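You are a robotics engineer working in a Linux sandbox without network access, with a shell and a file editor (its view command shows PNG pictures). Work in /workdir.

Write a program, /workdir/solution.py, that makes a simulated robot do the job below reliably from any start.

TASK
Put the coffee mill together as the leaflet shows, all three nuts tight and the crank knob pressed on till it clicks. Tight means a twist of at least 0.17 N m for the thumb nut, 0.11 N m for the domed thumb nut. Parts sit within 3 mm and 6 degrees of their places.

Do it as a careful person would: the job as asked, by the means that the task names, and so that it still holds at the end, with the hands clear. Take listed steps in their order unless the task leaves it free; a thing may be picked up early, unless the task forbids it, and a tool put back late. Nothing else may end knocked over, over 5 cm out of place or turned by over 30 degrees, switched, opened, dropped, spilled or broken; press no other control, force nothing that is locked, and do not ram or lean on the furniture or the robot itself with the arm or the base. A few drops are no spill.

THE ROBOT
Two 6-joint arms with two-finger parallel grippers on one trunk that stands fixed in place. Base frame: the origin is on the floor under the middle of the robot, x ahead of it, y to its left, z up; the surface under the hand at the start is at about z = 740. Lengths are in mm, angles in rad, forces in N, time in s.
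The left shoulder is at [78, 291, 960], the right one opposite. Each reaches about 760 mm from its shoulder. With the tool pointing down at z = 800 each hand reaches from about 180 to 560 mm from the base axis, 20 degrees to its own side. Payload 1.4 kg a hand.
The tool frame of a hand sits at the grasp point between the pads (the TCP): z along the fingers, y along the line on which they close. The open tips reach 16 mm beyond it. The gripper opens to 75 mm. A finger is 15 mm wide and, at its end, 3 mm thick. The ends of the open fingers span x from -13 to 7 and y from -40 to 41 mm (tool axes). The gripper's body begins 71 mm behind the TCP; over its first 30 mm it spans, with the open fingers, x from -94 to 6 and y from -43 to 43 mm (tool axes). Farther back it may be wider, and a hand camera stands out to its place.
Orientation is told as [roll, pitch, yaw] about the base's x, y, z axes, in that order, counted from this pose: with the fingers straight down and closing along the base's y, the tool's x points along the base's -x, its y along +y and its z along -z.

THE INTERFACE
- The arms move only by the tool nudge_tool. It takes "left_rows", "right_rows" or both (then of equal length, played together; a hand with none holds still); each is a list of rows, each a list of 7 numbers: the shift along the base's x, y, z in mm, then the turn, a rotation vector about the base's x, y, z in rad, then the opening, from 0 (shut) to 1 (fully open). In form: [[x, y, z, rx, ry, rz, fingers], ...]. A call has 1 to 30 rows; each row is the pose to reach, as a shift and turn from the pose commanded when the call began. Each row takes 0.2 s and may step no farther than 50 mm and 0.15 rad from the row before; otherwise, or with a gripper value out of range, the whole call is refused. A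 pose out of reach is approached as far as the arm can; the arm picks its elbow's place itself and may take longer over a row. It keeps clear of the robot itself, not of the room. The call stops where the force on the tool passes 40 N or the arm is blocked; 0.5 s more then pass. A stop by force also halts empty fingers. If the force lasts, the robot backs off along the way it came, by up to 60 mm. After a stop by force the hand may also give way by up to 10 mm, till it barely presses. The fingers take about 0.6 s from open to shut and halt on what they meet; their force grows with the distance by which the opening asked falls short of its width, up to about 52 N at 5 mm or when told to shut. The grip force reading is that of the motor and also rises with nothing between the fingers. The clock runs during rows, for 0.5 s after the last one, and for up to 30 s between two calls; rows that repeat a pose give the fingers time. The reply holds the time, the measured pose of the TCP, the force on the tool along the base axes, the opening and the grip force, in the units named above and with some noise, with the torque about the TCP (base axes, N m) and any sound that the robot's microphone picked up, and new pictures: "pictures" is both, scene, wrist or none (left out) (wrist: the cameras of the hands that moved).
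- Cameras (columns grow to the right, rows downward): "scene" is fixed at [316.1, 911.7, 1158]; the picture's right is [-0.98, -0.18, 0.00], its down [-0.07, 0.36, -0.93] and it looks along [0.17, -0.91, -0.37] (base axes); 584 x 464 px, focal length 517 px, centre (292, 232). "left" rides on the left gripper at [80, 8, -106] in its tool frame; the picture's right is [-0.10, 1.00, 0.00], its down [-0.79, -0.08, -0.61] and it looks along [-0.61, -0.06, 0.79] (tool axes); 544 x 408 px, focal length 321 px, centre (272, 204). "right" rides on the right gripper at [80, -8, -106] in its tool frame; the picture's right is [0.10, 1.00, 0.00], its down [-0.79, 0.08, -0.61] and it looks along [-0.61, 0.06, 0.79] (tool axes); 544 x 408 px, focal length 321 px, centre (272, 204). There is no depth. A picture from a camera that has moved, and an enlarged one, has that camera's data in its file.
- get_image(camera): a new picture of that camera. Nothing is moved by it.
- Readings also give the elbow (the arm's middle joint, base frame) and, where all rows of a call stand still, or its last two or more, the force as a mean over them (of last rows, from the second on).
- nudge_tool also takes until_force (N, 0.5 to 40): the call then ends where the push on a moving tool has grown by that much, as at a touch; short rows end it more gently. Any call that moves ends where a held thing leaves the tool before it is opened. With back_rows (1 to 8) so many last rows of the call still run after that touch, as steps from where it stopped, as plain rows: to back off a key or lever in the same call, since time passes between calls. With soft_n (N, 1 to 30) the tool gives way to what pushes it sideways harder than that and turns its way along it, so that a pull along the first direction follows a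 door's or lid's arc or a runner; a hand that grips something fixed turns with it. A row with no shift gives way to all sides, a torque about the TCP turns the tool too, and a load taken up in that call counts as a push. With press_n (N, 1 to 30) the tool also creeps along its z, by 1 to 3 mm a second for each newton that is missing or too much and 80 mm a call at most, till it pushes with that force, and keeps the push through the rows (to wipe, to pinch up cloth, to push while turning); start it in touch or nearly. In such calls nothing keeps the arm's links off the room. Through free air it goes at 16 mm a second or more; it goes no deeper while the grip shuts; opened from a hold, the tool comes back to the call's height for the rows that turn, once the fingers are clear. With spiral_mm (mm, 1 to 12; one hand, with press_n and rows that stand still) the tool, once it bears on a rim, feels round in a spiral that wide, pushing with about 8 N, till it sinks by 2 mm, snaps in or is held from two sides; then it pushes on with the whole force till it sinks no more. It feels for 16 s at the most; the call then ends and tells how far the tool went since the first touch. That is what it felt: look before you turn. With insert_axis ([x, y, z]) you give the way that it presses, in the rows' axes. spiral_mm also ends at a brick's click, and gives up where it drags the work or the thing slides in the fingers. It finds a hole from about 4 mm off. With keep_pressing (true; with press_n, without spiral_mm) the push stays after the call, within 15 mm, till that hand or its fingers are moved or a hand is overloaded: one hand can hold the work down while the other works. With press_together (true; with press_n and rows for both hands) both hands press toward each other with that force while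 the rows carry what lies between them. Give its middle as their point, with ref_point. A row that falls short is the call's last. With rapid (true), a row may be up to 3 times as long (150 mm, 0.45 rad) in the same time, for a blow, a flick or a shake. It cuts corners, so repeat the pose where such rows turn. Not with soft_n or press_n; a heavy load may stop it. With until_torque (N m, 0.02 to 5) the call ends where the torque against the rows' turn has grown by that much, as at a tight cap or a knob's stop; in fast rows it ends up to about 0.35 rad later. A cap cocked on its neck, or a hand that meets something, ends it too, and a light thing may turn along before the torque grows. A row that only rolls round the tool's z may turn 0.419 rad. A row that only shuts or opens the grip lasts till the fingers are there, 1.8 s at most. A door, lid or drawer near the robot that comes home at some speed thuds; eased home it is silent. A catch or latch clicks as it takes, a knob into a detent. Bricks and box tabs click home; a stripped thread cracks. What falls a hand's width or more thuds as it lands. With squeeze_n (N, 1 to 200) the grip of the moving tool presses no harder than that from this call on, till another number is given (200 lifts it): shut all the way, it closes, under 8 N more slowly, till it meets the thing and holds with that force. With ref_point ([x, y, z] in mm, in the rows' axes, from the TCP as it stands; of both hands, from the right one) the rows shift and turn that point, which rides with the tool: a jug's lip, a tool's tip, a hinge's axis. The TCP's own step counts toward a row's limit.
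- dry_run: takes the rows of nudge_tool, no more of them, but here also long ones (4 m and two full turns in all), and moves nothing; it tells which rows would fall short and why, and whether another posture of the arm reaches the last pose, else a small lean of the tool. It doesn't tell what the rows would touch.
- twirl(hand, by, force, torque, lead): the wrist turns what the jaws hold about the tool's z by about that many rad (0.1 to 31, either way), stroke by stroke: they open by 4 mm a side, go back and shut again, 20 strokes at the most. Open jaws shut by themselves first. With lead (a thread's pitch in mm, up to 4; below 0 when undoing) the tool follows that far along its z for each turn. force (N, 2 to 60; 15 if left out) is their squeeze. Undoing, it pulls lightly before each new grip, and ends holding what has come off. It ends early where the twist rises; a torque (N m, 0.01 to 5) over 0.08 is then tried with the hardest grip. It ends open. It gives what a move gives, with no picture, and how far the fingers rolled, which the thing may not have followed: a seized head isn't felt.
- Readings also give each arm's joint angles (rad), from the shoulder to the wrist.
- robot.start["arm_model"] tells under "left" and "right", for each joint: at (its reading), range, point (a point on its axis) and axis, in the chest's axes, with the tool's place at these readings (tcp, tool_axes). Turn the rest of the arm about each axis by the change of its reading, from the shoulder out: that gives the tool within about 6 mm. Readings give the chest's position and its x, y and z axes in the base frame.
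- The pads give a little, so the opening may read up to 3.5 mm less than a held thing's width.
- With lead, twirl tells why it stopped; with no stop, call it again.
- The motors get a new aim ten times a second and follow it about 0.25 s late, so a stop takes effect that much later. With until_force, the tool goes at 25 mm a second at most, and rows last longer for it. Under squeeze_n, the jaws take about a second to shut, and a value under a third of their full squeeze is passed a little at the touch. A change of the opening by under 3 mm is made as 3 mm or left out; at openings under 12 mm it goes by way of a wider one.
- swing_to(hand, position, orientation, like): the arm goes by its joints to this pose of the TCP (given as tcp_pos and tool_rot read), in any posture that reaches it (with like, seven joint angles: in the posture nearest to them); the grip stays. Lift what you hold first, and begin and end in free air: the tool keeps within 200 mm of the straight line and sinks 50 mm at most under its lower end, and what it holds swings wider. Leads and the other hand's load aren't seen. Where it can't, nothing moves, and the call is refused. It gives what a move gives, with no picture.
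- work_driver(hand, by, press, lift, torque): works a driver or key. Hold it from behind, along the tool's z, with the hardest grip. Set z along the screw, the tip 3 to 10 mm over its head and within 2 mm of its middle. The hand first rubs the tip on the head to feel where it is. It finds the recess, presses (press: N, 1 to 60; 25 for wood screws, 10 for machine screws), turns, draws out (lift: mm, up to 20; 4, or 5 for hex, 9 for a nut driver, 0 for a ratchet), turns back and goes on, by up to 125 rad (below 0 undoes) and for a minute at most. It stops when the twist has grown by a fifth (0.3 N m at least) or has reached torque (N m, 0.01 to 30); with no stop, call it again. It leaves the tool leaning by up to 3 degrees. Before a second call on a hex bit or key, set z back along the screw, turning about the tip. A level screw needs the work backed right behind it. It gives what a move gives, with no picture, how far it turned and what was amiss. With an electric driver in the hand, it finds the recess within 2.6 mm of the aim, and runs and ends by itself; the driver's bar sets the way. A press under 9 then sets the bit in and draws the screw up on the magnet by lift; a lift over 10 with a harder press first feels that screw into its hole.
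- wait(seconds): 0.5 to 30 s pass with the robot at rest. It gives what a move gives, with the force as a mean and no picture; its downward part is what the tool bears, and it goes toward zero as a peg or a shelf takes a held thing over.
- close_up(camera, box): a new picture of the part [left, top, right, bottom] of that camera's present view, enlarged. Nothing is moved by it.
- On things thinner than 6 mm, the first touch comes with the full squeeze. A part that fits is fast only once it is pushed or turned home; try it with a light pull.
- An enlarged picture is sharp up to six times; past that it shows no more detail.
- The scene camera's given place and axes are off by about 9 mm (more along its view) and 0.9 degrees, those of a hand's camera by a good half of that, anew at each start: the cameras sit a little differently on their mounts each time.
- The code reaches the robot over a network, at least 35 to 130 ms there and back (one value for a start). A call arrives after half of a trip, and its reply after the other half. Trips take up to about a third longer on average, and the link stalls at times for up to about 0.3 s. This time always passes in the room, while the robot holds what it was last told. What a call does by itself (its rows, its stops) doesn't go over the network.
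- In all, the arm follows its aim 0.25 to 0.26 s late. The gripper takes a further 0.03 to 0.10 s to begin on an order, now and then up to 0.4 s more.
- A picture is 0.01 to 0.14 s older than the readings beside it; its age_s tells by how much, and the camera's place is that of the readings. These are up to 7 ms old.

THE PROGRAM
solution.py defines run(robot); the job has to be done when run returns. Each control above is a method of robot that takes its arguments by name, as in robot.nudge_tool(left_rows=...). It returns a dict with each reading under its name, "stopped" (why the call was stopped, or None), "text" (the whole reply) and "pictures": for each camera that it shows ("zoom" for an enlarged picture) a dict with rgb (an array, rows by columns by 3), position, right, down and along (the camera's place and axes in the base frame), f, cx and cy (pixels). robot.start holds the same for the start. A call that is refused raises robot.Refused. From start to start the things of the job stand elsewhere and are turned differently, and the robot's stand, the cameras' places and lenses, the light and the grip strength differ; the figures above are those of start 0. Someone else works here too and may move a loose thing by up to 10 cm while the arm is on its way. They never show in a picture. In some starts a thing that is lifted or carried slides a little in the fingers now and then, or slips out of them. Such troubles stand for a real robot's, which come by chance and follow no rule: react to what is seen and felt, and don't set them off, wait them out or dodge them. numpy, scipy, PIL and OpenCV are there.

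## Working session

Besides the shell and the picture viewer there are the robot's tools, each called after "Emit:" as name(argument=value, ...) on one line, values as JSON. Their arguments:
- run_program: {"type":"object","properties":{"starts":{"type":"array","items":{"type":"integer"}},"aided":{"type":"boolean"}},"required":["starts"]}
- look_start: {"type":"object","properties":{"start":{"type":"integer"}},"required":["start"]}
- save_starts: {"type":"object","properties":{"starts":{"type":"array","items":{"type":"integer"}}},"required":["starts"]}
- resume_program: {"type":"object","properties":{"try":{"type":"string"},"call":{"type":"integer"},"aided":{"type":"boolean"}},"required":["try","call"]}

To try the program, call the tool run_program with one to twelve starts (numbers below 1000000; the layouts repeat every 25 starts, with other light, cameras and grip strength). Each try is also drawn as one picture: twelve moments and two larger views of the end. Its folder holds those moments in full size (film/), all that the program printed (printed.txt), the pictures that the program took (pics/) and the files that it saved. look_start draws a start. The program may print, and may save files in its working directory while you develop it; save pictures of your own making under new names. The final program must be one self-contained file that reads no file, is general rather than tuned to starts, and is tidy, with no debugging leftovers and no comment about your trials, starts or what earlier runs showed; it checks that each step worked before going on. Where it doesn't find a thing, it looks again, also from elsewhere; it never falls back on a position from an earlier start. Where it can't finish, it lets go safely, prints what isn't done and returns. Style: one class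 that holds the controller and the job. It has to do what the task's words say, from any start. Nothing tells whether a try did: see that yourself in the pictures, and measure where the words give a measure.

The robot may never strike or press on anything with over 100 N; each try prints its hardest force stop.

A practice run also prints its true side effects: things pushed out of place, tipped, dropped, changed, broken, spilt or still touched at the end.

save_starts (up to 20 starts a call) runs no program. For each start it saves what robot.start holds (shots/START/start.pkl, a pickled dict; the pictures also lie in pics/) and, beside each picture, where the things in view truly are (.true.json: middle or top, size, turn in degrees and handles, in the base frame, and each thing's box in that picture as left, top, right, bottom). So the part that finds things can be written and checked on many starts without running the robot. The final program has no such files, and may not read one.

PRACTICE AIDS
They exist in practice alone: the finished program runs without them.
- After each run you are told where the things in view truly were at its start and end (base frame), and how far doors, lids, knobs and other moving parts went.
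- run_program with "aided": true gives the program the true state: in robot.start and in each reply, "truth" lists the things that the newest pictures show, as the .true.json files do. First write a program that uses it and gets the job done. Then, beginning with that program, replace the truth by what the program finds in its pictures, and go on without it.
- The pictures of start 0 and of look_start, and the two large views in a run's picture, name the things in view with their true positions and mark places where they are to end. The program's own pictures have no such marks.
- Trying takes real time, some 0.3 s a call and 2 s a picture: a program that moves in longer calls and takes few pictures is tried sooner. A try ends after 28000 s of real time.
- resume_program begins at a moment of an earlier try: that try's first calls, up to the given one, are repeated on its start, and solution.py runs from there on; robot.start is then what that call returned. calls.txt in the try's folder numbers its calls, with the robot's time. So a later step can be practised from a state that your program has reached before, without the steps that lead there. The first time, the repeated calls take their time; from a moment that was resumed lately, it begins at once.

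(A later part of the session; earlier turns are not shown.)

Emit:
run_program(starts=[112,113,114,115,116,117,118,119,120,121,122,123], aided=true)

```text
start 112: the program crashed; ended at 60 s after 24 calls; force stops 0; side effects: none; picture: runs/039_start112/film.png
truly, at the start (base frame, mm): coffee mill case middle [368.0, 153.0, 794.0], turned -92.0 degrees; mill drawer middle [215.0, 182.0, 763.0], turned -20.0 degrees; grinding ring middle [497.0, 40.0, 752.0], turned 4.0 degrees; spindle middle [523.0, -52.0, 813.0], turned -96.0 degrees; hopper middle [463.0, 310.0, 760.0], turned -93.0 degrees; hopper lid middle [313.0, 361.0, 751.0], turned 85.0 degrees; bush middle [411.0, -48.0, 745.0], turned -63.0 degrees; setting wheel middle [242.0, -16.0, 744.0], turned 65.0 degrees; crank middle [210.0, 349.0, 750.0], turned 133.0 degrees; washer middle [472.0, -47.0, 774.0], turned -96.0 degrees; thumb nut middle [326.0, -104.0, 752.0], turned -32.0 degrees; thumb nut middle [484.0, 94.0, 752.0], turned 14.0 degrees; domed thumb nut middle [520.0, 195.0, 751.0], turned -66.0 degrees; crank knob middle [396.0, 8.0, 757.0], turned -94.0 degrees; bamboo peg middle [265.0, -155.0, 790.0], turned -90.0 degrees; bamboo peg middle [307.0, -155.0, 790.0], turned -90.0 degrees
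truly, at the end (base frame, mm): coffee mill case middle [368.0, 153.0, 794.0], turned -92.0 degrees; mill drawer middle [215.0, 182.0, 763.0], turned -20.0 degrees; grinding ring middle [497.0, 40.0, 752.0], turned 4.0 degrees; spindle middle [523.0, -52.0, 813.0], turned -96.0 degrees; hopper middle [463.0, 310.0, 760.0], turned -93.0 degrees; hopper lid middle [313.0, 361.0, 751.0], turned 85.0 degrees; bush middle [411.0, -48.0, 745.0], turned -63.0 degrees; setting wheel middle [242.0, -16.0, 744.0], turned 65.0 degrees; crank middle [210.0, 349.0, 750.0], turned 133.0 degrees; washer middle [472.0, -47.0, 774.0], turned -96.0 degrees; thumb nut middle [326.0, -104.0, 752.0], turned -32.0 degrees; thumb nut middle [484.0, 94.0, 752.0], turned 14.0 degrees; domed thumb nut middle [520.0, 195.0, 751.0], turned -66.0 degrees; crank knob middle [396.0, 8.0, 757.0], turned -94.0 degrees; bamboo peg middle [391.0, -199.0, 790.0], turned -90.0 degrees; bamboo peg middle [349.0, -199.0, 790.0], turned -90.0 degrees
Traceback (most recent call last):
  File "solution.py", line 2123, in run
    s=Dev(robot); s.survey(); s.save('surveyed'); print('t',s.t,[t.name for t in s.things.values() if t.lost])
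                              ~~~~~~^^^^^^^^^^^^
  File "solution.py", line 2054, in save
    pickle.dump(d,open(f'ck_{s.n:04d}_{tag}.pkl','wb'))
    ~~~~~~~~~~~^^^^^^^^^^^^^^^^^^^^^^^^^^^^^^^^^^^^^^^^
_pickle.PicklingError: Can't pickle <class '<run_path>.Record'>: import of module '<run_path>' failed

start 113: the program crashed; ended at 60 s after 24 calls; force stops 0; side effects: none; picture: runs/039_start113/film.png
truly, at the start (base frame, mm): coffee mill case middle [395.0, 188.0, 794.0], turned -5.0 degrees; mill drawer middle [219.0, 123.0, 763.0], turned 31.0 degrees; grinding ring middle [439.0, 34.0, 752.0], turned 56.0 degrees; spindle middle [505.0, -137.0, 813.0], turned -96.0 degrees; hopper middle [472.0, 382.0, 760.0], turned -4.0 degrees; hopper lid middle [290.0, 334.0, 751.0], turned -3.0 degrees; bush middle [269.0, -48.0, 745.0], turned 103.0 degrees; setting wheel middle [380.0, -105.0, 744.0], turned -116.0 degrees; crank middle [200.0, 371.0, 750.0], turned -82.0 degrees; washer middle [453.0, -132.0, 774.0], turned -96.0 degrees; thumb nut middle [288.0, -4.0, 752.0], turned -45.0 degrees; thumb nut middle [377.0, 29.0, 752.0], turned -87.0 degrees; domed thumb nut middle [434.0, -34.0, 751.0], turned 60.0 degrees; crank knob middle [207.0, -144.0, 757.0], turned -101.0 degrees; bamboo peg middle [307.0, -205.0, 790.0], turned -90.0 degrees; bamboo peg middle [265.0, -205.0, 790.0], turned -90.0 degrees
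truly, at the end (base frame, mm): coffee mill case middle [395.0, 188.0, 794.0], turned -5.0 degrees; mill drawer middle [219.0, 123.0, 763.0], turned 31.0 degrees; grinding ring middle [439.0, 34.0, 752.0], turned 56.0 degrees; spindle middle [505.0, -137.0, 813.0], turned -96.0 degrees; hopper middle [472.0, 382.0, 760.0], turned -4.0 degrees; hopper lid middle [290.0, 334.0, 751.0], turned -3.0 degrees; bush middle [269.0, -48.0, 745.0], turned 103.0 degrees; setting wheel middle [380.0, -105.0, 744.0], turned -116.0 degrees; crank middle [200.0, 371.0, 750.0], turned -82.0 degrees; washer middle [453.0, -132.0, 774.0], turned -96.0 degrees; thumb nut middle [288.0, -4.0, 752.0], turned -45.0 degrees; thumb nut middle [377.0, 29.0, 752.0], turned -87.0 degrees; domed thumb nut middle [434.0, -34.0, 751.0], turned 60.0 degrees; crank knob middle [207.0, -144.0, 757.0], turned -101.0 degrees; bamboo peg middle [391.0, -249.0, 790.0], turned -90.0 degrees; bamboo peg middle [349.0, -249.0, 790.0], turned -90.0 degrees
Traceback (most recent call last):
  File "solution.py", line 2123, in run
    s=Dev(robot); s.survey(); s.save('surveyed'); print('t',s.t,[t.name for t in s.things.values() if t.lost])
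                              ~~~~~~^^^^^^^^^^^^
  File "solution.py", line 2054, in save
    pickle.dump(d,open(f'ck_{s.n:04d}_{tag}.pkl','wb'))
    ~~~~~~~~~~~^^^^^^^^^^^^^^^^^^^^^^^^^^^^^^^^^^^^^^^^
_pickle.PicklingError: Can't pickle <class '<run_path>.Record'>: import of module '<run_path>' failed

start 114: the program crashed; ended at 59 s after 24 calls; force stops 0; side effects: none; picture: runs/039_start114/film.png
truly, at the start (base frame, mm): coffee mill case middle [423.0, 63.0, 794.0], turned -89.0 degrees; mill drawer middle [265.0, 35.0, 763.0], turned -173.0 degrees; grinding ring middle [320.0, -153.0, 752.0], turned -42.0 degrees; spindle middle [584.0, -134.0, 813.0], turned -87.0 degrees; hopper middle [515.0, 312.0, 760.0], turned 111.0 degrees; hopper lid middle [355.0, 221.0, 751.0], turned -71.0 degrees; bush middle [264.0, -75.0, 745.0], turned -175.0 degrees; setting wheel middle [544.0, 27.0, 744.0], turned 0.0 degrees; crank middle [242.0, 180.0, 750.0], turned -102.0 degrees; washer middle [532.0, -137.0, 774.0], turned -87.0 degrees; thumb nut middle [407.0, -196.0, 752.0], turned -57.0 degrees; thumb nut middle [587.0, 188.0, 752.0], turned -77.0 degrees; domed thumb nut middle [633.0, -231.0, 751.0], turned -29.0 degrees; crank knob middle [414.0, -102.0, 757.0], turned 27.0 degrees; bamboo peg middle [315.0, -255.0, 790.0], turned -90.0 degrees; bamboo peg middle [357.0, -255.0, 790.0], turned -90.0 degrees
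truly, at the end (base frame, mm): coffee mill case middle [423.0, 63.0, 794.0], turned -89.0 degrees; mill drawer middle [265.0, 35.0, 763.0], turned -173.0 degrees; grinding ring middle [320.0, -153.0, 752.0], turned -42.0 degrees; spindle middle [584.0, -134.0, 813.0], turned -87.0 degrees; hopper middle [515.0, 312.0, 760.0], turned 111.0 degrees; hopper lid middle [355.0, 221.0, 751.0], turned -71.0 degrees; bush middle [264.0, -75.0, 745.0], turned -175.0 degrees; setting wheel middle [544.0, 27.0, 744.0], turned 0.0 degrees; crank middle [242.0, 180.0, 750.0], turned -102.0 degrees; washer middle [532.0, -137.0, 774.0], turned -87.0 degrees; thumb nut middle [407.0, -196.0, 752.0], turned -57.0 degrees; thumb nut middle [587.0, 188.0, 752.0], turned -77.0 degrees; domed thumb nut middle [633.0, -231.0, 751.0], turned -29.0 degrees; crank knob middle [414.0, -102.0, 757.0], turned 27.0 degrees; bamboo peg middle [357.0, -255.0, 790.0], turned -90.0 degrees; bamboo peg middle [399.0, -255.0, 790.0], turned -90.0 degrees
Traceback (most recent call last):
  File "solution.py", line 2123, in run
    s=Dev(robot); s.survey(); s.save('surveyed'); print('t',s.t,[t.name for t in s.things.values() if t.lost])
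                              ~~~~~~^^^^^^^^^^^^
  File "solution.py", line 2054, in save
    pickle.dump(d,open(f'ck_{s.n:04d}_{tag}.pkl','wb'))
    ~~~~~~~~~~~^^^^^^^^^^^^^^^^^^^^^^^^^^^^^^^^^^^^^^^^
_pickle.PicklingError: Can't pickle <class '<run_path>.Record'>: import of module '<run_path>' failed

start 115: the program crashed; ended at 60 s after 24 calls; force stops 0; side effects: none; picture: runs/039_start115/film.png
truly, at the start (base frame, mm): coffee mill case middle [403.0, 215.0, 794.0], turned -95.0 degrees; mill drawer middle [371.0, 46.0, 763.0], turned 80.0 degrees; grinding ring middle [530.0, 189.0, 752.0], turned 108.0 degrees; spindle middle [540.0, -4.0, 813.0], turned -69.0 degrees; hopper middle [543.0, 479.0, 760.0], turned -166.0 degrees; hopper lid middle [304.0, 375.0, 751.0], turned -161.0 degrees; bush middle [563.0, 85.0, 745.0], turned 85.0 degrees; setting wheel middle [254.0, 221.0, 744.0], turned -103.0 degrees; crank middle [233.0, 494.0, 750.0], turned 94.0 degrees; washer middle [492.0, -23.0, 774.0], turned -69.0 degrees; thumb nut middle [572.0, 265.0, 752.0], turned 134.0 degrees; thumb nut middle [287.0, 130.0, 752.0], turned 139.0 degrees; domed thumb nut middle [227.0, 63.0, 751.0], turned -16.0 degrees; crank knob middle [478.0, 75.0, 757.0], turned -169.0 degrees; bamboo peg middle [315.0, -105.0, 790.0], turned -90.0 degrees; bamboo peg middle [357.0, -105.0, 790.0], turned -90.0 degrees
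truly, at the end (base frame, mm): coffee mill case middle [403.0, 215.0, 794.0], turned -95.0 degrees; mill drawer middle [371.0, 46.0, 763.0], turned 80.0 degrees; grinding ring middle [530.0, 189.0, 752.0], turned 108.0 degrees; spindle middle [540.0, -4.0, 813.0], turned -69.0 degrees; hopper middle [543.0, 479.0, 760.0], turned -166.0 degrees; hopper lid middle [304.0, 375.0, 751.0], turned -161.0 degrees; bush middle [563.0, 85.0, 745.0], turned 85.0 degrees; setting wheel middle [254.0, 221.0, 744.0], turned -103.0 degrees; crank middle [233.0, 494.0, 750.0], turned 94.0 degrees; washer middle [492.0, -23.0, 774.0], turned -69.0 degrees; thumb nut middle [572.0, 265.0, 752.0], turned 134.0 degrees; thumb nut middle [287.0, 130.0, 752.0], turned 139.0 degrees; domed thumb nut middle [227.0, 63.0, 751.0], turned -16.0 degrees; crank knob middle [478.0, 75.0, 757.0], turned -169.0 degrees; bamboo peg middle [357.0, -149.0, 790.0], turned -90.0 degrees; bamboo peg middle [399.0, -149.0, 790.0], turned -90.0 degrees
Traceback (most recent call last):
  File "solution.py", line 2123, in run
    s=Dev(robot); s.survey(); s.save('surveyed'); print('t',s.t,[t.name for t in s.things.values() if t.lost])
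                              ~~~~~~^^^^^^^^^^^^
  File "solution.py", line 2054, in save
    pickle.dump(d,open(f'ck_{s.n:04d}_{tag}.pkl','wb'))
    ~~~~~~~~~~~^^^^^^^^^^^^^^^^^^^^^^^^^^^^^^^^^^^^^^^^
_pickle.PicklingError: Can't pickle <class '<run_path>.Record'>: import of module '<run_path>' failed

start 116: the program crashed; ended at 60 s after 24 calls; force stops 0; side effects: none; picture: runs/039_start116/film.png
truly, at the start (base frame, mm): coffee mill case middle [491.0, 34.0, 794.0], turned 111.0 degrees; mill drawer middle [244.0, 48.0, 763.0], turned -7.0 degrees; grinding ring middle [330.0, 81.0, 752.0], turned 108.0 degrees; spindle middle [517.0, -126.0, 813.0], turned -100.0 degrees; hopper middle [519.0, 295.0, 760.0], turned -49.0 degrees; hopper lid middle [342.0, 240.0, 751.0], turned -114.0 degrees; bush middle [336.0, 136.0, 745.0], turned 176.0 degrees; setting wheel middle [459.0, -203.0, 744.0], turned -93.0 degrees; crank middle [246.0, 207.0, 750.0], turned -71.0 degrees; washer middle [466.0, -116.0, 774.0], turned -100.0 degrees; thumb nut middle [586.0, -96.0, 752.0], turned 7.0 degrees; thumb nut middle [571.0, -184.0, 752.0], turned -110.0 degrees; domed thumb nut middle [321.0, -2.0, 751.0], turned -81.0 degrees; crank knob middle [340.0, -148.0, 757.0], turned 97.0 degrees; bamboo peg middle [315.0, -255.0, 790.0], turned -90.0 degrees; bamboo peg middle [357.0, -255.0, 790.0], turned -90.0 degrees
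truly, at the end (base frame, mm): coffee mill case middle [491.0, 34.0, 794.0], turned 111.0 degrees; mill drawer middle [244.0, 48.0, 763.0], turned -7.0 degrees; grinding ring middle [330.0, 81.0, 752.0], turned 108.0 degrees; spindle middle [517.0, -126.0, 813.0], turned -100.0 degrees; hopper middle [519.0, 295.0, 760.0], turned -49.0 degrees; hopper lid middle [342.0, 240.0, 751.0], turned -114.0 degrees; bush middle [336.0, 136.0, 745.0], turned 176.0 degrees; setting wheel middle [459.0, -203.0, 744.0], turned -93.0 degrees; crank middle [246.0, 207.0, 750.0], turned -71.0 degrees; washer middle [466.0, -116.0, 774.0], turned -100.0 degrees; thumb nut middle [586.0, -96.0, 752.0], turned 7.0 degrees; thumb nut middle [571.0, -184.0, 752.0], turned -110.0 degrees; domed thumb nut middle [321.0, -2.0, 751.0], turned -81.0 degrees; crank knob middle [340.0, -148.0, 757.0], turned 97.0 degrees; bamboo peg middle [357.0, -255.0, 790.0], turned -90.0 degrees; bamboo peg middle [399.0, -255.0, 790.0], turned -90.0 degrees
Traceback (most recent call last):
  File "solution.py", line 2123, in run
    s=Dev(robot); s.survey(); s.save('surveyed'); print('t',s.t,[t.name for t in s.things.values() if t.lost])
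                              ~~~~~~^^^^^^^^^^^^
  File "solution.py", line 2054, in save
    pickle.dump(d,open(f'ck_{s.n:04d}_{tag}.pkl','wb'))
    ~~~~~~~~~~~^^^^^^^^^^^^^^^^^^^^^^^^^^^^^^^^^^^^^^^^
_pickle.PicklingError: Can't pickle <class '<run_path>.Record'>: import of module '<run_path>' failed

start 117: the program crashed; ended at 57 s after 23 calls; force stops 0; side effects: none; picture: runs/039_start117/film.png
truly, at the start (base frame, mm): coffee mill case middle [446.0, 88.0, 794.0], turned 5.0 degrees; mill drawer middle [290.0, 0.0, 763.0], turned 24.0 degrees; grinding ring middle [522.0, -149.0, 752.0], turned -98.0 degrees; spindle middle [517.0, -51.0, 813.0], turned -85.0 degrees; hopper middle [509.0, 284.0, 760.0], turned -69.0 degrees; hopper lid middle [358.0, 290.0, 751.0], turned 117.0 degrees; bush middle [274.0, 157.0, 745.0], turned 30.0 degrees; setting wheel middle [568.0, 50.0, 744.0], turned 102.0 degrees; crank middle [250.0, 261.0, 750.0], turned -94.0 degrees; washer middle [465.0, -55.0, 774.0], turned -85.0 degrees; thumb nut middle [582.0, -59.0, 752.0], turned 29.0 degrees; thumb nut middle [387.0, -39.0, 752.0], turned 117.0 degrees; domed thumb nut middle [376.0, -169.0, 751.0], turned -71.0 degrees; crank knob middle [447.0, -150.0, 757.0], turned 30.0 degrees; bamboo rail middle [265.0, -505.0, 751.0], turned -90.0 degrees; bamboo rail middle [323.0, -505.0, 751.0], turned -90.0 degrees
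truly, at the end (base frame, mm): coffee mill case middle [446.0, 88.0, 794.0], turned 5.0 degrees; mill drawer middle [290.0, 0.0, 763.0], turned 24.0 degrees; grinding ring middle [522.0, -149.0, 752.0], turned -98.0 degrees; spindle middle [517.0, -51.0, 813.0], turned -85.0 degrees; hopper middle [509.0, 284.0, 760.0], turned -69.0 degrees; hopper lid middle [358.0, 290.0, 751.0], turned 117.0 degrees; bush middle [274.0, 157.0, 745.0], turned 30.0 degrees; setting wheel middle [568.0, 50.0, 744.0], turned 102.0 degrees; crank middle [250.0, 261.0, 750.0], turned -94.0 degrees; washer middle [465.0, -55.0, 774.0], turned -85.0 degrees; thumb nut middle [582.0, -59.0, 752.0], turned 29.0 degrees; thumb nut middle [387.0, -39.0, 752.0], turned 117.0 degrees; domed thumb nut middle [376.0, -169.0, 751.0], turned -71.0 degrees; crank knob middle [447.0, -150.0, 757.0], turned 30.0 degrees; bamboo peg middle [357.0, -255.0, 790.0], turned -90.0 degrees; bamboo peg middle [399.0, -255.0, 790.0], turned -90.0 degrees
Traceback (most recent call last):
  File "solution.py", line 2123, in run
    s=Dev(robot); s.survey(); s.save('surveyed'); print('t',s.t,[t.name for t in s.things.values() if t.lost])
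                              ~~~~~~^^^^^^^^^^^^
  File "solution.py", line 2054, in save
    pickle.dump(d,open(f'ck_{s.n:04d}_{tag}.pkl','wb'))
    ~~~~~~~~~~~^^^^^^^^^^^^^^^^^^^^^^^^^^^^^^^^^^^^^^^^
_pickle.PicklingError: Can't pickle <class '<run_path>.Record'>: import of module '<run_path>' failed

start 118: the program crashed; ended at 59 s after 24 calls; force stops 0; side effects: none; picture: runs/039_start118/film.png
truly, at the start (base frame, mm): coffee mill case middle [503.0, 21.0, 794.0], turned 166.0 degrees; mill drawer middle [314.0, 4.0, 763.0], turned -7.0 degrees; grinding ring middle [413.0, -118.0, 752.0], turned -114.0 degrees; spindle middle [517.0, -219.0, 813.0], turned -83.0 degrees; hopper middle [551.0, 200.0, 760.0], turned -91.0 degrees; hopper lid middle [348.0, 188.0, 751.0], turned 63.0 degrees; bush middle [530.0, -136.0, 745.0], turned -99.0 degrees; setting wheel middle [347.0, -242.0, 744.0], turned -39.0 degrees; crank middle [438.0, 210.0, 750.0], turned -89.0 degrees; washer middle [465.0, -226.0, 774.0], turned -83.0 degrees; thumb nut middle [352.0, -104.0, 752.0], turned -103.0 degrees; thumb nut middle [338.0, -167.0, 752.0], turned -173.0 degrees; domed thumb nut middle [598.0, -127.0, 751.0], turned 59.0 degrees; crank knob middle [278.0, -243.0, 757.0], turned -118.0 degrees; bamboo peg middle [365.0, -305.0, 790.0], turned -90.0 degrees; bamboo peg middle [407.0, -305.0, 790.0], turned -90.0 degrees
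truly, at the end (base frame, mm): coffee mill case middle [503.0, 21.0, 794.0], turned 166.0 degrees; mill drawer middle [314.0, 4.0, 763.0], turned -7.0 degrees; grinding ring middle [413.0, -118.0, 752.0], turned -114.0 degrees; spindle middle [517.0, -219.0, 813.0], turned -83.0 degrees; hopper middle [551.0, 200.0, 760.0], turned -91.0 degrees; hopper lid middle [348.0, 188.0, 751.0], turned 63.0 degrees; bush middle [530.0, -136.0, 745.0], turned -99.0 degrees; setting wheel middle [347.0, -242.0, 744.0], turned -39.0 degrees; crank middle [438.0, 210.0, 750.0], turned -89.0 degrees; washer middle [465.0, -226.0, 774.0], turned -83.0 degrees; thumb nut middle [352.0, -104.0, 752.0], turned -103.0 degrees; thumb nut middle [338.0, -167.0, 752.0], turned -173.0 degrees; domed thumb nut middle [598.0, -127.0, 751.0], turned 59.0 degrees; crank knob middle [278.0, -243.0, 757.0], turned -118.0 degrees; bamboo peg middle [365.0, -305.0, 790.0], turned -90.0 degrees; bamboo peg middle [407.0, -305.0, 790.0], turned -90.0 degrees
Traceback (most recent call last):
  File "solution.py", line 2123, in run
    s=Dev(robot); s.survey(); s.save('surveyed'); print('t',s.t,[t.name for t in s.things.values() if t.lost])
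                              ~~~~~~^^^^^^^^^^^^
  File "solution.py", line 2054, in save
    pickle.dump(d,open(f'ck_{s.n:04d}_{tag}.pkl','wb'))
    ~~~~~~~~~~~^^^^^^^^^^^^^^^^^^^^^^^^^^^^^^^^^^^^^^^^
_pickle.PicklingError: Can't pickle <class '<run_path>.Record'>: import of module '<run_path>' failed

start 119: the program crashed; ended at 61 s after 24 calls; force stops 0; side effects: none; picture: runs/039_start119/film.png
truly, at the start (base frame, mm): coffee mill case middle [490.0, 95.0, 794.0], turned 168.0 degrees; mill drawer middle [286.0, 106.0, 763.0], turned 86.0 degrees; grinding ring middle [311.0, 13.0, 752.0], turned 105.0 degrees; spindle middle [541.0, -128.0, 813.0], turned -99.0 degrees; hopper middle [491.0, 263.0, 760.0], turned 1.0 degrees; hopper lid middle [308.0, 233.0, 751.0], turned -91.0 degrees; bush middle [409.0, -29.0, 745.0], turned -48.0 degrees; setting wheel middle [334.0, -138.0, 744.0], turned 159.0 degrees; crank middle [276.0, 315.0, 750.0], turned 10.0 degrees; washer middle [489.0, -120.0, 774.0], turned -99.0 degrees; thumb nut middle [550.0, -44.0, 752.0], turned 36.0 degrees; thumb nut middle [454.0, -61.0, 752.0], turned -30.0 degrees; domed thumb nut middle [451.0, -200.0, 751.0], turned 124.0 degrees; crank knob middle [253.0, -276.0, 757.0], turned -20.0 degrees; bamboo peg middle [315.0, -255.0, 790.0], turned -90.0 degrees; bamboo peg middle [357.0, -255.0, 790.0], turned -90.0 degrees
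truly, at the end (base frame, mm): coffee mill case middle [490.0, 95.0, 794.0], turned 168.0 degrees; mill drawer middle [286.0, 106.0, 763.0], turned 86.0 degrees; grinding ring middle [311.0, 13.0, 752.0], turned 105.0 degrees; spindle middle [541.0, -128.0, 813.0], turned -99.0 degrees; hopper middle [491.0, 263.0, 760.0], turned 1.0 degrees; hopper lid middle [308.0, 233.0, 751.0], turned -91.0 degrees; bush middle [409.0, -29.0, 745.0], turned -48.0 degrees; setting wheel middle [334.0, -138.0, 744.0], turned 159.0 degrees; crank middle [276.0, 315.0, 750.0], turned 10.0 degrees; washer middle [489.0, -120.0, 774.0], turned -99.0 degrees; thumb nut middle [550.0, -44.0, 752.0], turned 36.0 degrees; thumb nut middle [454.0, -61.0, 752.0], turned -30.0 degrees; domed thumb nut middle [451.0, -200.0, 751.0], turned 124.0 degrees; crank knob middle [253.0, -276.0, 757.0], turned -20.0 degrees; bamboo peg middle [357.0, -255.0, 790.0], turned -90.0 degrees; bamboo peg middle [399.0, -255.0, 790.0], turned -90.0 degrees
Traceback (most recent call last):
  File "solution.py", line 2123, in run
    s=Dev(robot); s.survey(); s.save('surveyed'); print('t',s.t,[t.name for t in s.things.values() if t.lost])
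                              ~~~~~~^^^^^^^^^^^^
  File "solution.py", line 2054, in save
    pickle.dump(d,open(f'ck_{s.n:04d}_{tag}.pkl','wb'))
    ~~~~~~~~~~~^^^^^^^^^^^^^^^^^^^^^^^^^^^^^^^^^^^^^^^^
_pickle.PicklingError: Can't pickle <class '<run_path>.Record'>: import of module '<run_path>' failed

start 120: the program crashed; ended at 60 s after 24 calls; force stops 0; side effects: none; picture: runs/039_start120/film.png
truly, at the start (base frame, mm): coffee mill case middle [385.0, 65.0, 794.0], turned -90.0 degrees; mill drawer middle [229.0, 68.0, 763.0], turned -170.0 degrees; grinding ring middle [284.0, -79.0, 752.0], turned -26.0 degrees; spindle middle [452.0, -96.0, 813.0], turned -107.0 degrees; hopper middle [477.0, 266.0, 760.0], turned 1.0 degrees; hopper lid middle [323.0, 215.0, 751.0], turned -23.0 degrees; bush middle [215.0, -156.0, 745.0], turned -168.0 degrees; setting wheel middle [328.0, -186.0, 744.0], turned -161.0 degrees; crank middle [241.0, 263.0, 750.0], turned 89.0 degrees; washer middle [403.0, -80.0, 774.0], turned -107.0 degrees; thumb nut middle [503.0, -196.0, 752.0], turned -96.0 degrees; thumb nut middle [489.0, 107.0, 752.0], turned -102.0 degrees; domed thumb nut middle [203.0, -109.0, 751.0], turned 128.0 degrees; crank knob middle [206.0, -207.0, 757.0], turned 108.0 degrees; bamboo peg middle [307.0, -255.0, 790.0], turned -90.0 degrees; bamboo peg middle [265.0, -255.0, 790.0], turned -90.0 degrees
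truly, at the end (base frame, mm): coffee mill case middle [385.0, 65.0, 794.0], turned -90.0 degrees; mill drawer middle [229.0, 68.0, 763.0], turned -170.0 degrees; grinding ring middle [284.0, -79.0, 752.0], turned -26.0 degrees; spindle middle [452.0, -96.0, 813.0], turned -107.0 degrees; hopper middle [477.0, 266.0, 760.0], turned 1.0 degrees; hopper lid middle [323.0, 215.0, 751.0], turned -23.0 degrees; bush middle [215.0, -156.0, 745.0], turned -168.0 degrees; setting wheel middle [328.0, -186.0, 744.0], turned -161.0 degrees; crank middle [241.0, 263.0, 750.0], turned 89.0 degrees; washer middle [403.0, -80.0, 774.0], turned -107.0 degrees; thumb nut middle [503.0, -196.0, 752.0], turned -96.0 degrees; thumb nut middle [489.0, 107.0, 752.0], turned -102.0 degrees; domed thumb nut middle [203.0, -109.0, 751.0], turned 128.0 degrees; crank knob middle [206.0, -207.0, 757.0], turned 108.0 degrees; bamboo peg middle [391.0, -255.0, 790.0], turned -90.0 degrees; bamboo peg middle [349.0, -255.0, 790.0], turned -90.0 degrees
Traceback (most recent call last):
  File "solution.py", line 2123, in run
    s=Dev(robot); s.survey(); s.save('surveyed'); print('t',s.t,[t.name for t in s.things.values() if t.lost])
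                              ~~~~~~^^^^^^^^^^^^
  File "solution.py", line 2054, in save
    pickle.dump(d,open(f'ck_{s.n:04d}_{tag}.pkl','wb'))
    ~~~~~~~~~~~^^^^^^^^^^^^^^^^^^^^^^^^^^^^^^^^^^^^^^^^
_pickle.PicklingError: Can't pickle <class '<run_path>.Record'>: import of module '<run_path>' failed

start 121: the program crashed; ended at 59 s after 24 calls; force stops 0; side effects: none; picture: runs/039_start121/film.png
truly, at the start (base frame, mm): coffee mill case middle [485.0, 165.0, 794.0], turned -90.0 degrees; mill drawer middle [326.0, 191.0, 763.0], turned 84.0 degrees; grinding ring middle [612.0, 108.0, 752.0], turned -59.0 degrees; spindle middle [591.0, -65.0, 813.0], turned -70.0 degrees; hopper middle [554.0, 359.0, 760.0], turned -45.0 degrees; hopper lid middle [397.0, 366.0, 751.0], turned -67.0 degrees; bush middle [321.0, 59.0, 745.0], turned -94.0 degrees; setting wheel middle [385.0, -6.0, 744.0], turned 80.0 degrees; crank middle [294.0, 312.0, 750.0], turned 100.0 degrees; washer middle [542.0, -83.0, 774.0], turned -70.0 degrees; thumb nut middle [291.0, 4.0, 752.0], turned 106.0 degrees; thumb nut middle [597.0, 167.0, 752.0], turned 6.0 degrees; domed thumb nut middle [395.0, 50.0, 751.0], turned 73.0 degrees; crank knob middle [431.0, -68.0, 757.0], turned -16.0 degrees; bamboo peg middle [365.0, -155.0, 790.0], turned -90.0 degrees; bamboo peg middle [365.0, -199.0, 790.0], turned -90.0 degrees
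truly, at the end (base frame, mm): coffee mill case middle [485.0, 165.0, 794.0], turned -90.0 degrees; mill drawer middle [326.0, 191.0, 763.0], turned 84.0 degrees; grinding ring middle [612.0, 108.0, 752.0], turned -59.0 degrees; spindle middle [591.0, -65.0, 813.0], turned -70.0 degrees; hopper middle [554.0, 359.0, 760.0], turned -45.0 degrees; hopper lid middle [397.0, 366.0, 751.0], turned -67.0 degrees; bush middle [321.0, 59.0, 745.0], turned -94.0 degrees; setting wheel middle [385.0, -6.0, 744.0], turned 80.0 degrees; crank middle [294.0, 312.0, 750.0], turned 100.0 degrees; washer middle [542.0, -83.0, 774.0], turned -70.0 degrees; thumb nut middle [291.0, 4.0, 752.0], turned 106.0 degrees; thumb nut middle [597.0, 167.0, 752.0], turned 6.0 degrees; domed thumb nut middle [395.0, 50.0, 751.0], turned 73.0 degrees; crank knob middle [431.0, -68.0, 757.0], turned -16.0 degrees; bamboo peg middle [365.0, -199.0, 790.0], turned -90.0 degrees; bamboo peg middle [407.0, -199.0, 790.0], turned -90.0 degrees
Traceback (most recent call last):
  File "solution.py", line 2123, in run
    s=Dev(robot); s.survey(); s.save('surveyed'); print('t',s.t,[t.name for t in s.things.values() if t.lost])
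                              ~~~~~~^^^^^^^^^^^^
  File "solution.py", line 2054, in save
    pickle.dump(d,open(f'ck_{s.n:04d}_{tag}.pkl','wb'))
    ~~~~~~~~~~~^^^^^^^^^^^^^^^^^^^^^^^^^^^^^^^^^^^^^^^^
_pickle.PicklingError: Can't pickle <class '<run_path>.Record'>: import of module '<run_path>' failed

start 122: the program crashed; ended at 59 s after 24 calls; force stops 0; side effects: none; picture: runs/039_start122/film.png
truly, at the start (base frame, mm): coffee mill case middle [466.0, 154.0, 794.0], turned -15.0 degrees; mill drawer middle [200.0, 316.0, 763.0], turned -170.0 degrees; grinding ring middle [308.0, 136.0, 752.0], turned -112.0 degrees; spindle middle [404.0, 2.0, 813.0], turned -99.0 degrees; hopper middle [477.0, 338.0, 760.0], turned -80.0 degrees; hopper lid middle [312.0, 312.0, 751.0], turned -91.0 degrees; bush middle [404.0, -90.0, 745.0], turned 124.0 degrees; setting wheel middle [221.0, 43.0, 744.0], turned -62.0 degrees; crank middle [305.0, 434.0, 750.0], turned -119.0 degrees; washer middle [353.0, 10.0, 774.0], turned -99.0 degrees; thumb nut middle [189.0, -111.0, 752.0], turned -141.0 degrees; thumb nut middle [554.0, -120.0, 752.0], turned -169.0 degrees; domed thumb nut middle [487.0, 10.0, 751.0], turned -14.0 degrees; crank knob middle [235.0, -55.0, 757.0], turned -116.0 degrees; bamboo peg middle [265.0, -155.0, 790.0], turned -90.0 degrees; bamboo peg middle [307.0, -155.0, 790.0], turned -90.0 degrees
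truly, at the end (base frame, mm): coffee mill case middle [466.0, 154.0, 794.0], turned -15.0 degrees; mill drawer middle [200.0, 316.0, 763.0], turned -170.0 degrees; grinding ring middle [308.0, 136.0, 752.0], turned -112.0 degrees; spindle middle [404.0, 2.0, 813.0], turned -99.0 degrees; hopper middle [477.0, 338.0, 760.0], turned -80.0 degrees; hopper lid middle [312.0, 312.0, 751.0], turned -91.0 degrees; bush middle [404.0, -90.0, 745.0], turned 124.0 degrees; setting wheel middle [221.0, 43.0, 744.0], turned -62.0 degrees; crank middle [305.0, 434.0, 750.0], turned -119.0 degrees; washer middle [353.0, 10.0, 774.0], turned -99.0 degrees; thumb nut middle [189.0, -111.0, 752.0], turned -141.0 degrees; thumb nut middle [554.0, -120.0, 752.0], turned -169.0 degrees; domed thumb nut middle [487.0, 10.0, 751.0], turned -14.0 degrees; crank knob middle [235.0, -55.0, 757.0], turned -116.0 degrees; bamboo peg middle [391.0, -199.0, 790.0], turned -90.0 degrees; bamboo peg middle [349.0, -199.0, 790.0], turned -90.0 degrees
Traceback (most recent call last):
  File "solution.py", line 2123, in run
    s=Dev(robot); s.survey(); s.save('surveyed'); print('t',s.t,[t.name for t in s.things.values() if t.lost])
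                              ~~~~~~^^^^^^^^^^^^
  File "solution.py", line 2054, in save
    pickle.dump(d,open(f'ck_{s.n:04d}_{tag}.pkl','wb'))
    ~~~~~~~~~~~^^^^^^^^^^^^^^^^^^^^^^^^^^^^^^^^^^^^^^^^
_pickle.PicklingError: Can't pickle <class '<run_path>.Record'>: import of module '<run_path>' failed

start 123: the program crashed; ended at 57 s after 24 calls; force stops 0; side effects: none; picture: runs/039_start123/film.png
truly, at the start (base frame, mm): coffee mill case middle [421.0, 172.0, 794.0], turned -95.0 degrees; mill drawer middle [285.0, 230.0, 763.0], turned -5.0 degrees; grinding ring middle [351.0, 11.0, 752.0], turned 37.0 degrees; spindle middle [566.0, -36.0, 813.0], turned -108.0 degrees; hopper middle [514.0, 387.0, 760.0], turned -47.0 degrees; hopper lid middle [352.0, 394.0, 751.0], turned 112.0 degrees; bush middle [216.0, 375.0, 745.0], turned 147.0 degrees; setting wheel middle [579.0, 254.0, 744.0], turned -12.0 degrees; crank middle [264.0, 383.0, 750.0], turned -84.0 degrees; washer middle [517.0, -20.0, 774.0], turned -108.0 degrees; thumb nut middle [492.0, 61.0, 752.0], turned -127.0 degrees; thumb nut middle [422.0, 51.0, 752.0], turned -158.0 degrees; domed thumb nut middle [273.0, 134.0, 751.0], turned -163.0 degrees; crank knob middle [245.0, 63.0, 757.0], turned 75.0 degrees; bamboo rail middle [323.0, -355.0, 751.0], turned -90.0 degrees; bamboo rail middle [265.0, -355.0, 751.0], turned -90.0 degrees
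truly, at the end (base frame, mm): coffee mill case middle [421.0, 172.0, 794.0], turned -95.0 degrees; mill drawer middle [285.0, 230.0, 763.0], turned -5.0 degrees; grinding ring middle [351.0, 11.0, 752.0], turned 37.0 degrees; spindle middle [566.0, -36.0, 813.0], turned -108.0 degrees; hopper middle [514.0, 387.0, 760.0], turned -47.0 degrees; hopper lid middle [352.0, 394.0, 751.0], turned 112.0 degrees; bush middle [216.0, 375.0, 745.0], turned 147.0 degrees; setting wheel middle [579.0, 254.0, 744.0], turned -12.0 degrees; crank middle [264.0, 383.0, 750.0], turned -84.0 degrees; washer middle [517.0, -20.0, 774.0], turned -108.0 degrees; thumb nut middle [492.0, 61.0, 752.0], turned -127.0 degrees; thumb nut middle [422.0, 51.0, 752.0], turned -158.0 degrees; domed thumb nut middle [273.0, 134.0, 751.0], turned -163.0 degrees; crank knob middle [245.0, 63.0, 757.0], turned 75.0 degrees; bamboo peg middle [357.0, -149.0, 790.0], turned -90.0 degrees; bamboo peg middle [399.0, -149.0, 790.0], turned -90.0 degrees
Traceback (most recent call last):
  File "solution.py", line 2123, in run
    s=Dev(robot); s.survey(); s.save('surveyed'); print('t',s.t,[t.name for t in s.things.values() if t.lost])
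                              ~~~~~~^^^^^^^^^^^^
  File "solution.py", line 2054, in save
    pickle.dump(d,open(f'ck_{s.n:04d}_{tag}.pkl','wb'))
    ~~~~~~~~~~~^^^^^^^^^^^^^^^^^^^^^^^^^^^^^^^^^^^^^^^^
_pickle.PicklingError: Can't pickle <class '<run_path>.Record'>: import of module '<run_path>' failed
```

```bash
cd /workdir; ls; wc -l src/*.py; cat tools/b.sh; ls runs | tail -15
```

```text
exp
old
pics
runs
shots
solution.py
src
start0
tools
viz
   247 src/a_geom.py
   125 src/b_arm.py
   216 src/c_vis.py
   159 src/c_wfind.py
    93 src/c_xgrip.py
   181 src/d_core.py
   110 src/dev.py
   112 src/e_plan.py
   222 src/f_find.py
   295 src/g_carry.py
   281 src/h_fit.py
    80 src/i_job.py
  2121 total
#!/bin/bash
# b.sh extra.py : dev build
cd /workdir; cat src/[a-z]_*.py src/dev.py "$@" > solution.py
038_start109
038_start110
038_start111
039_start112
039_start113
039_start114
039_start115
039_start116
039_start117
039_start118
039_start119
039_start120
039_start121
039_start122
039_start123
```

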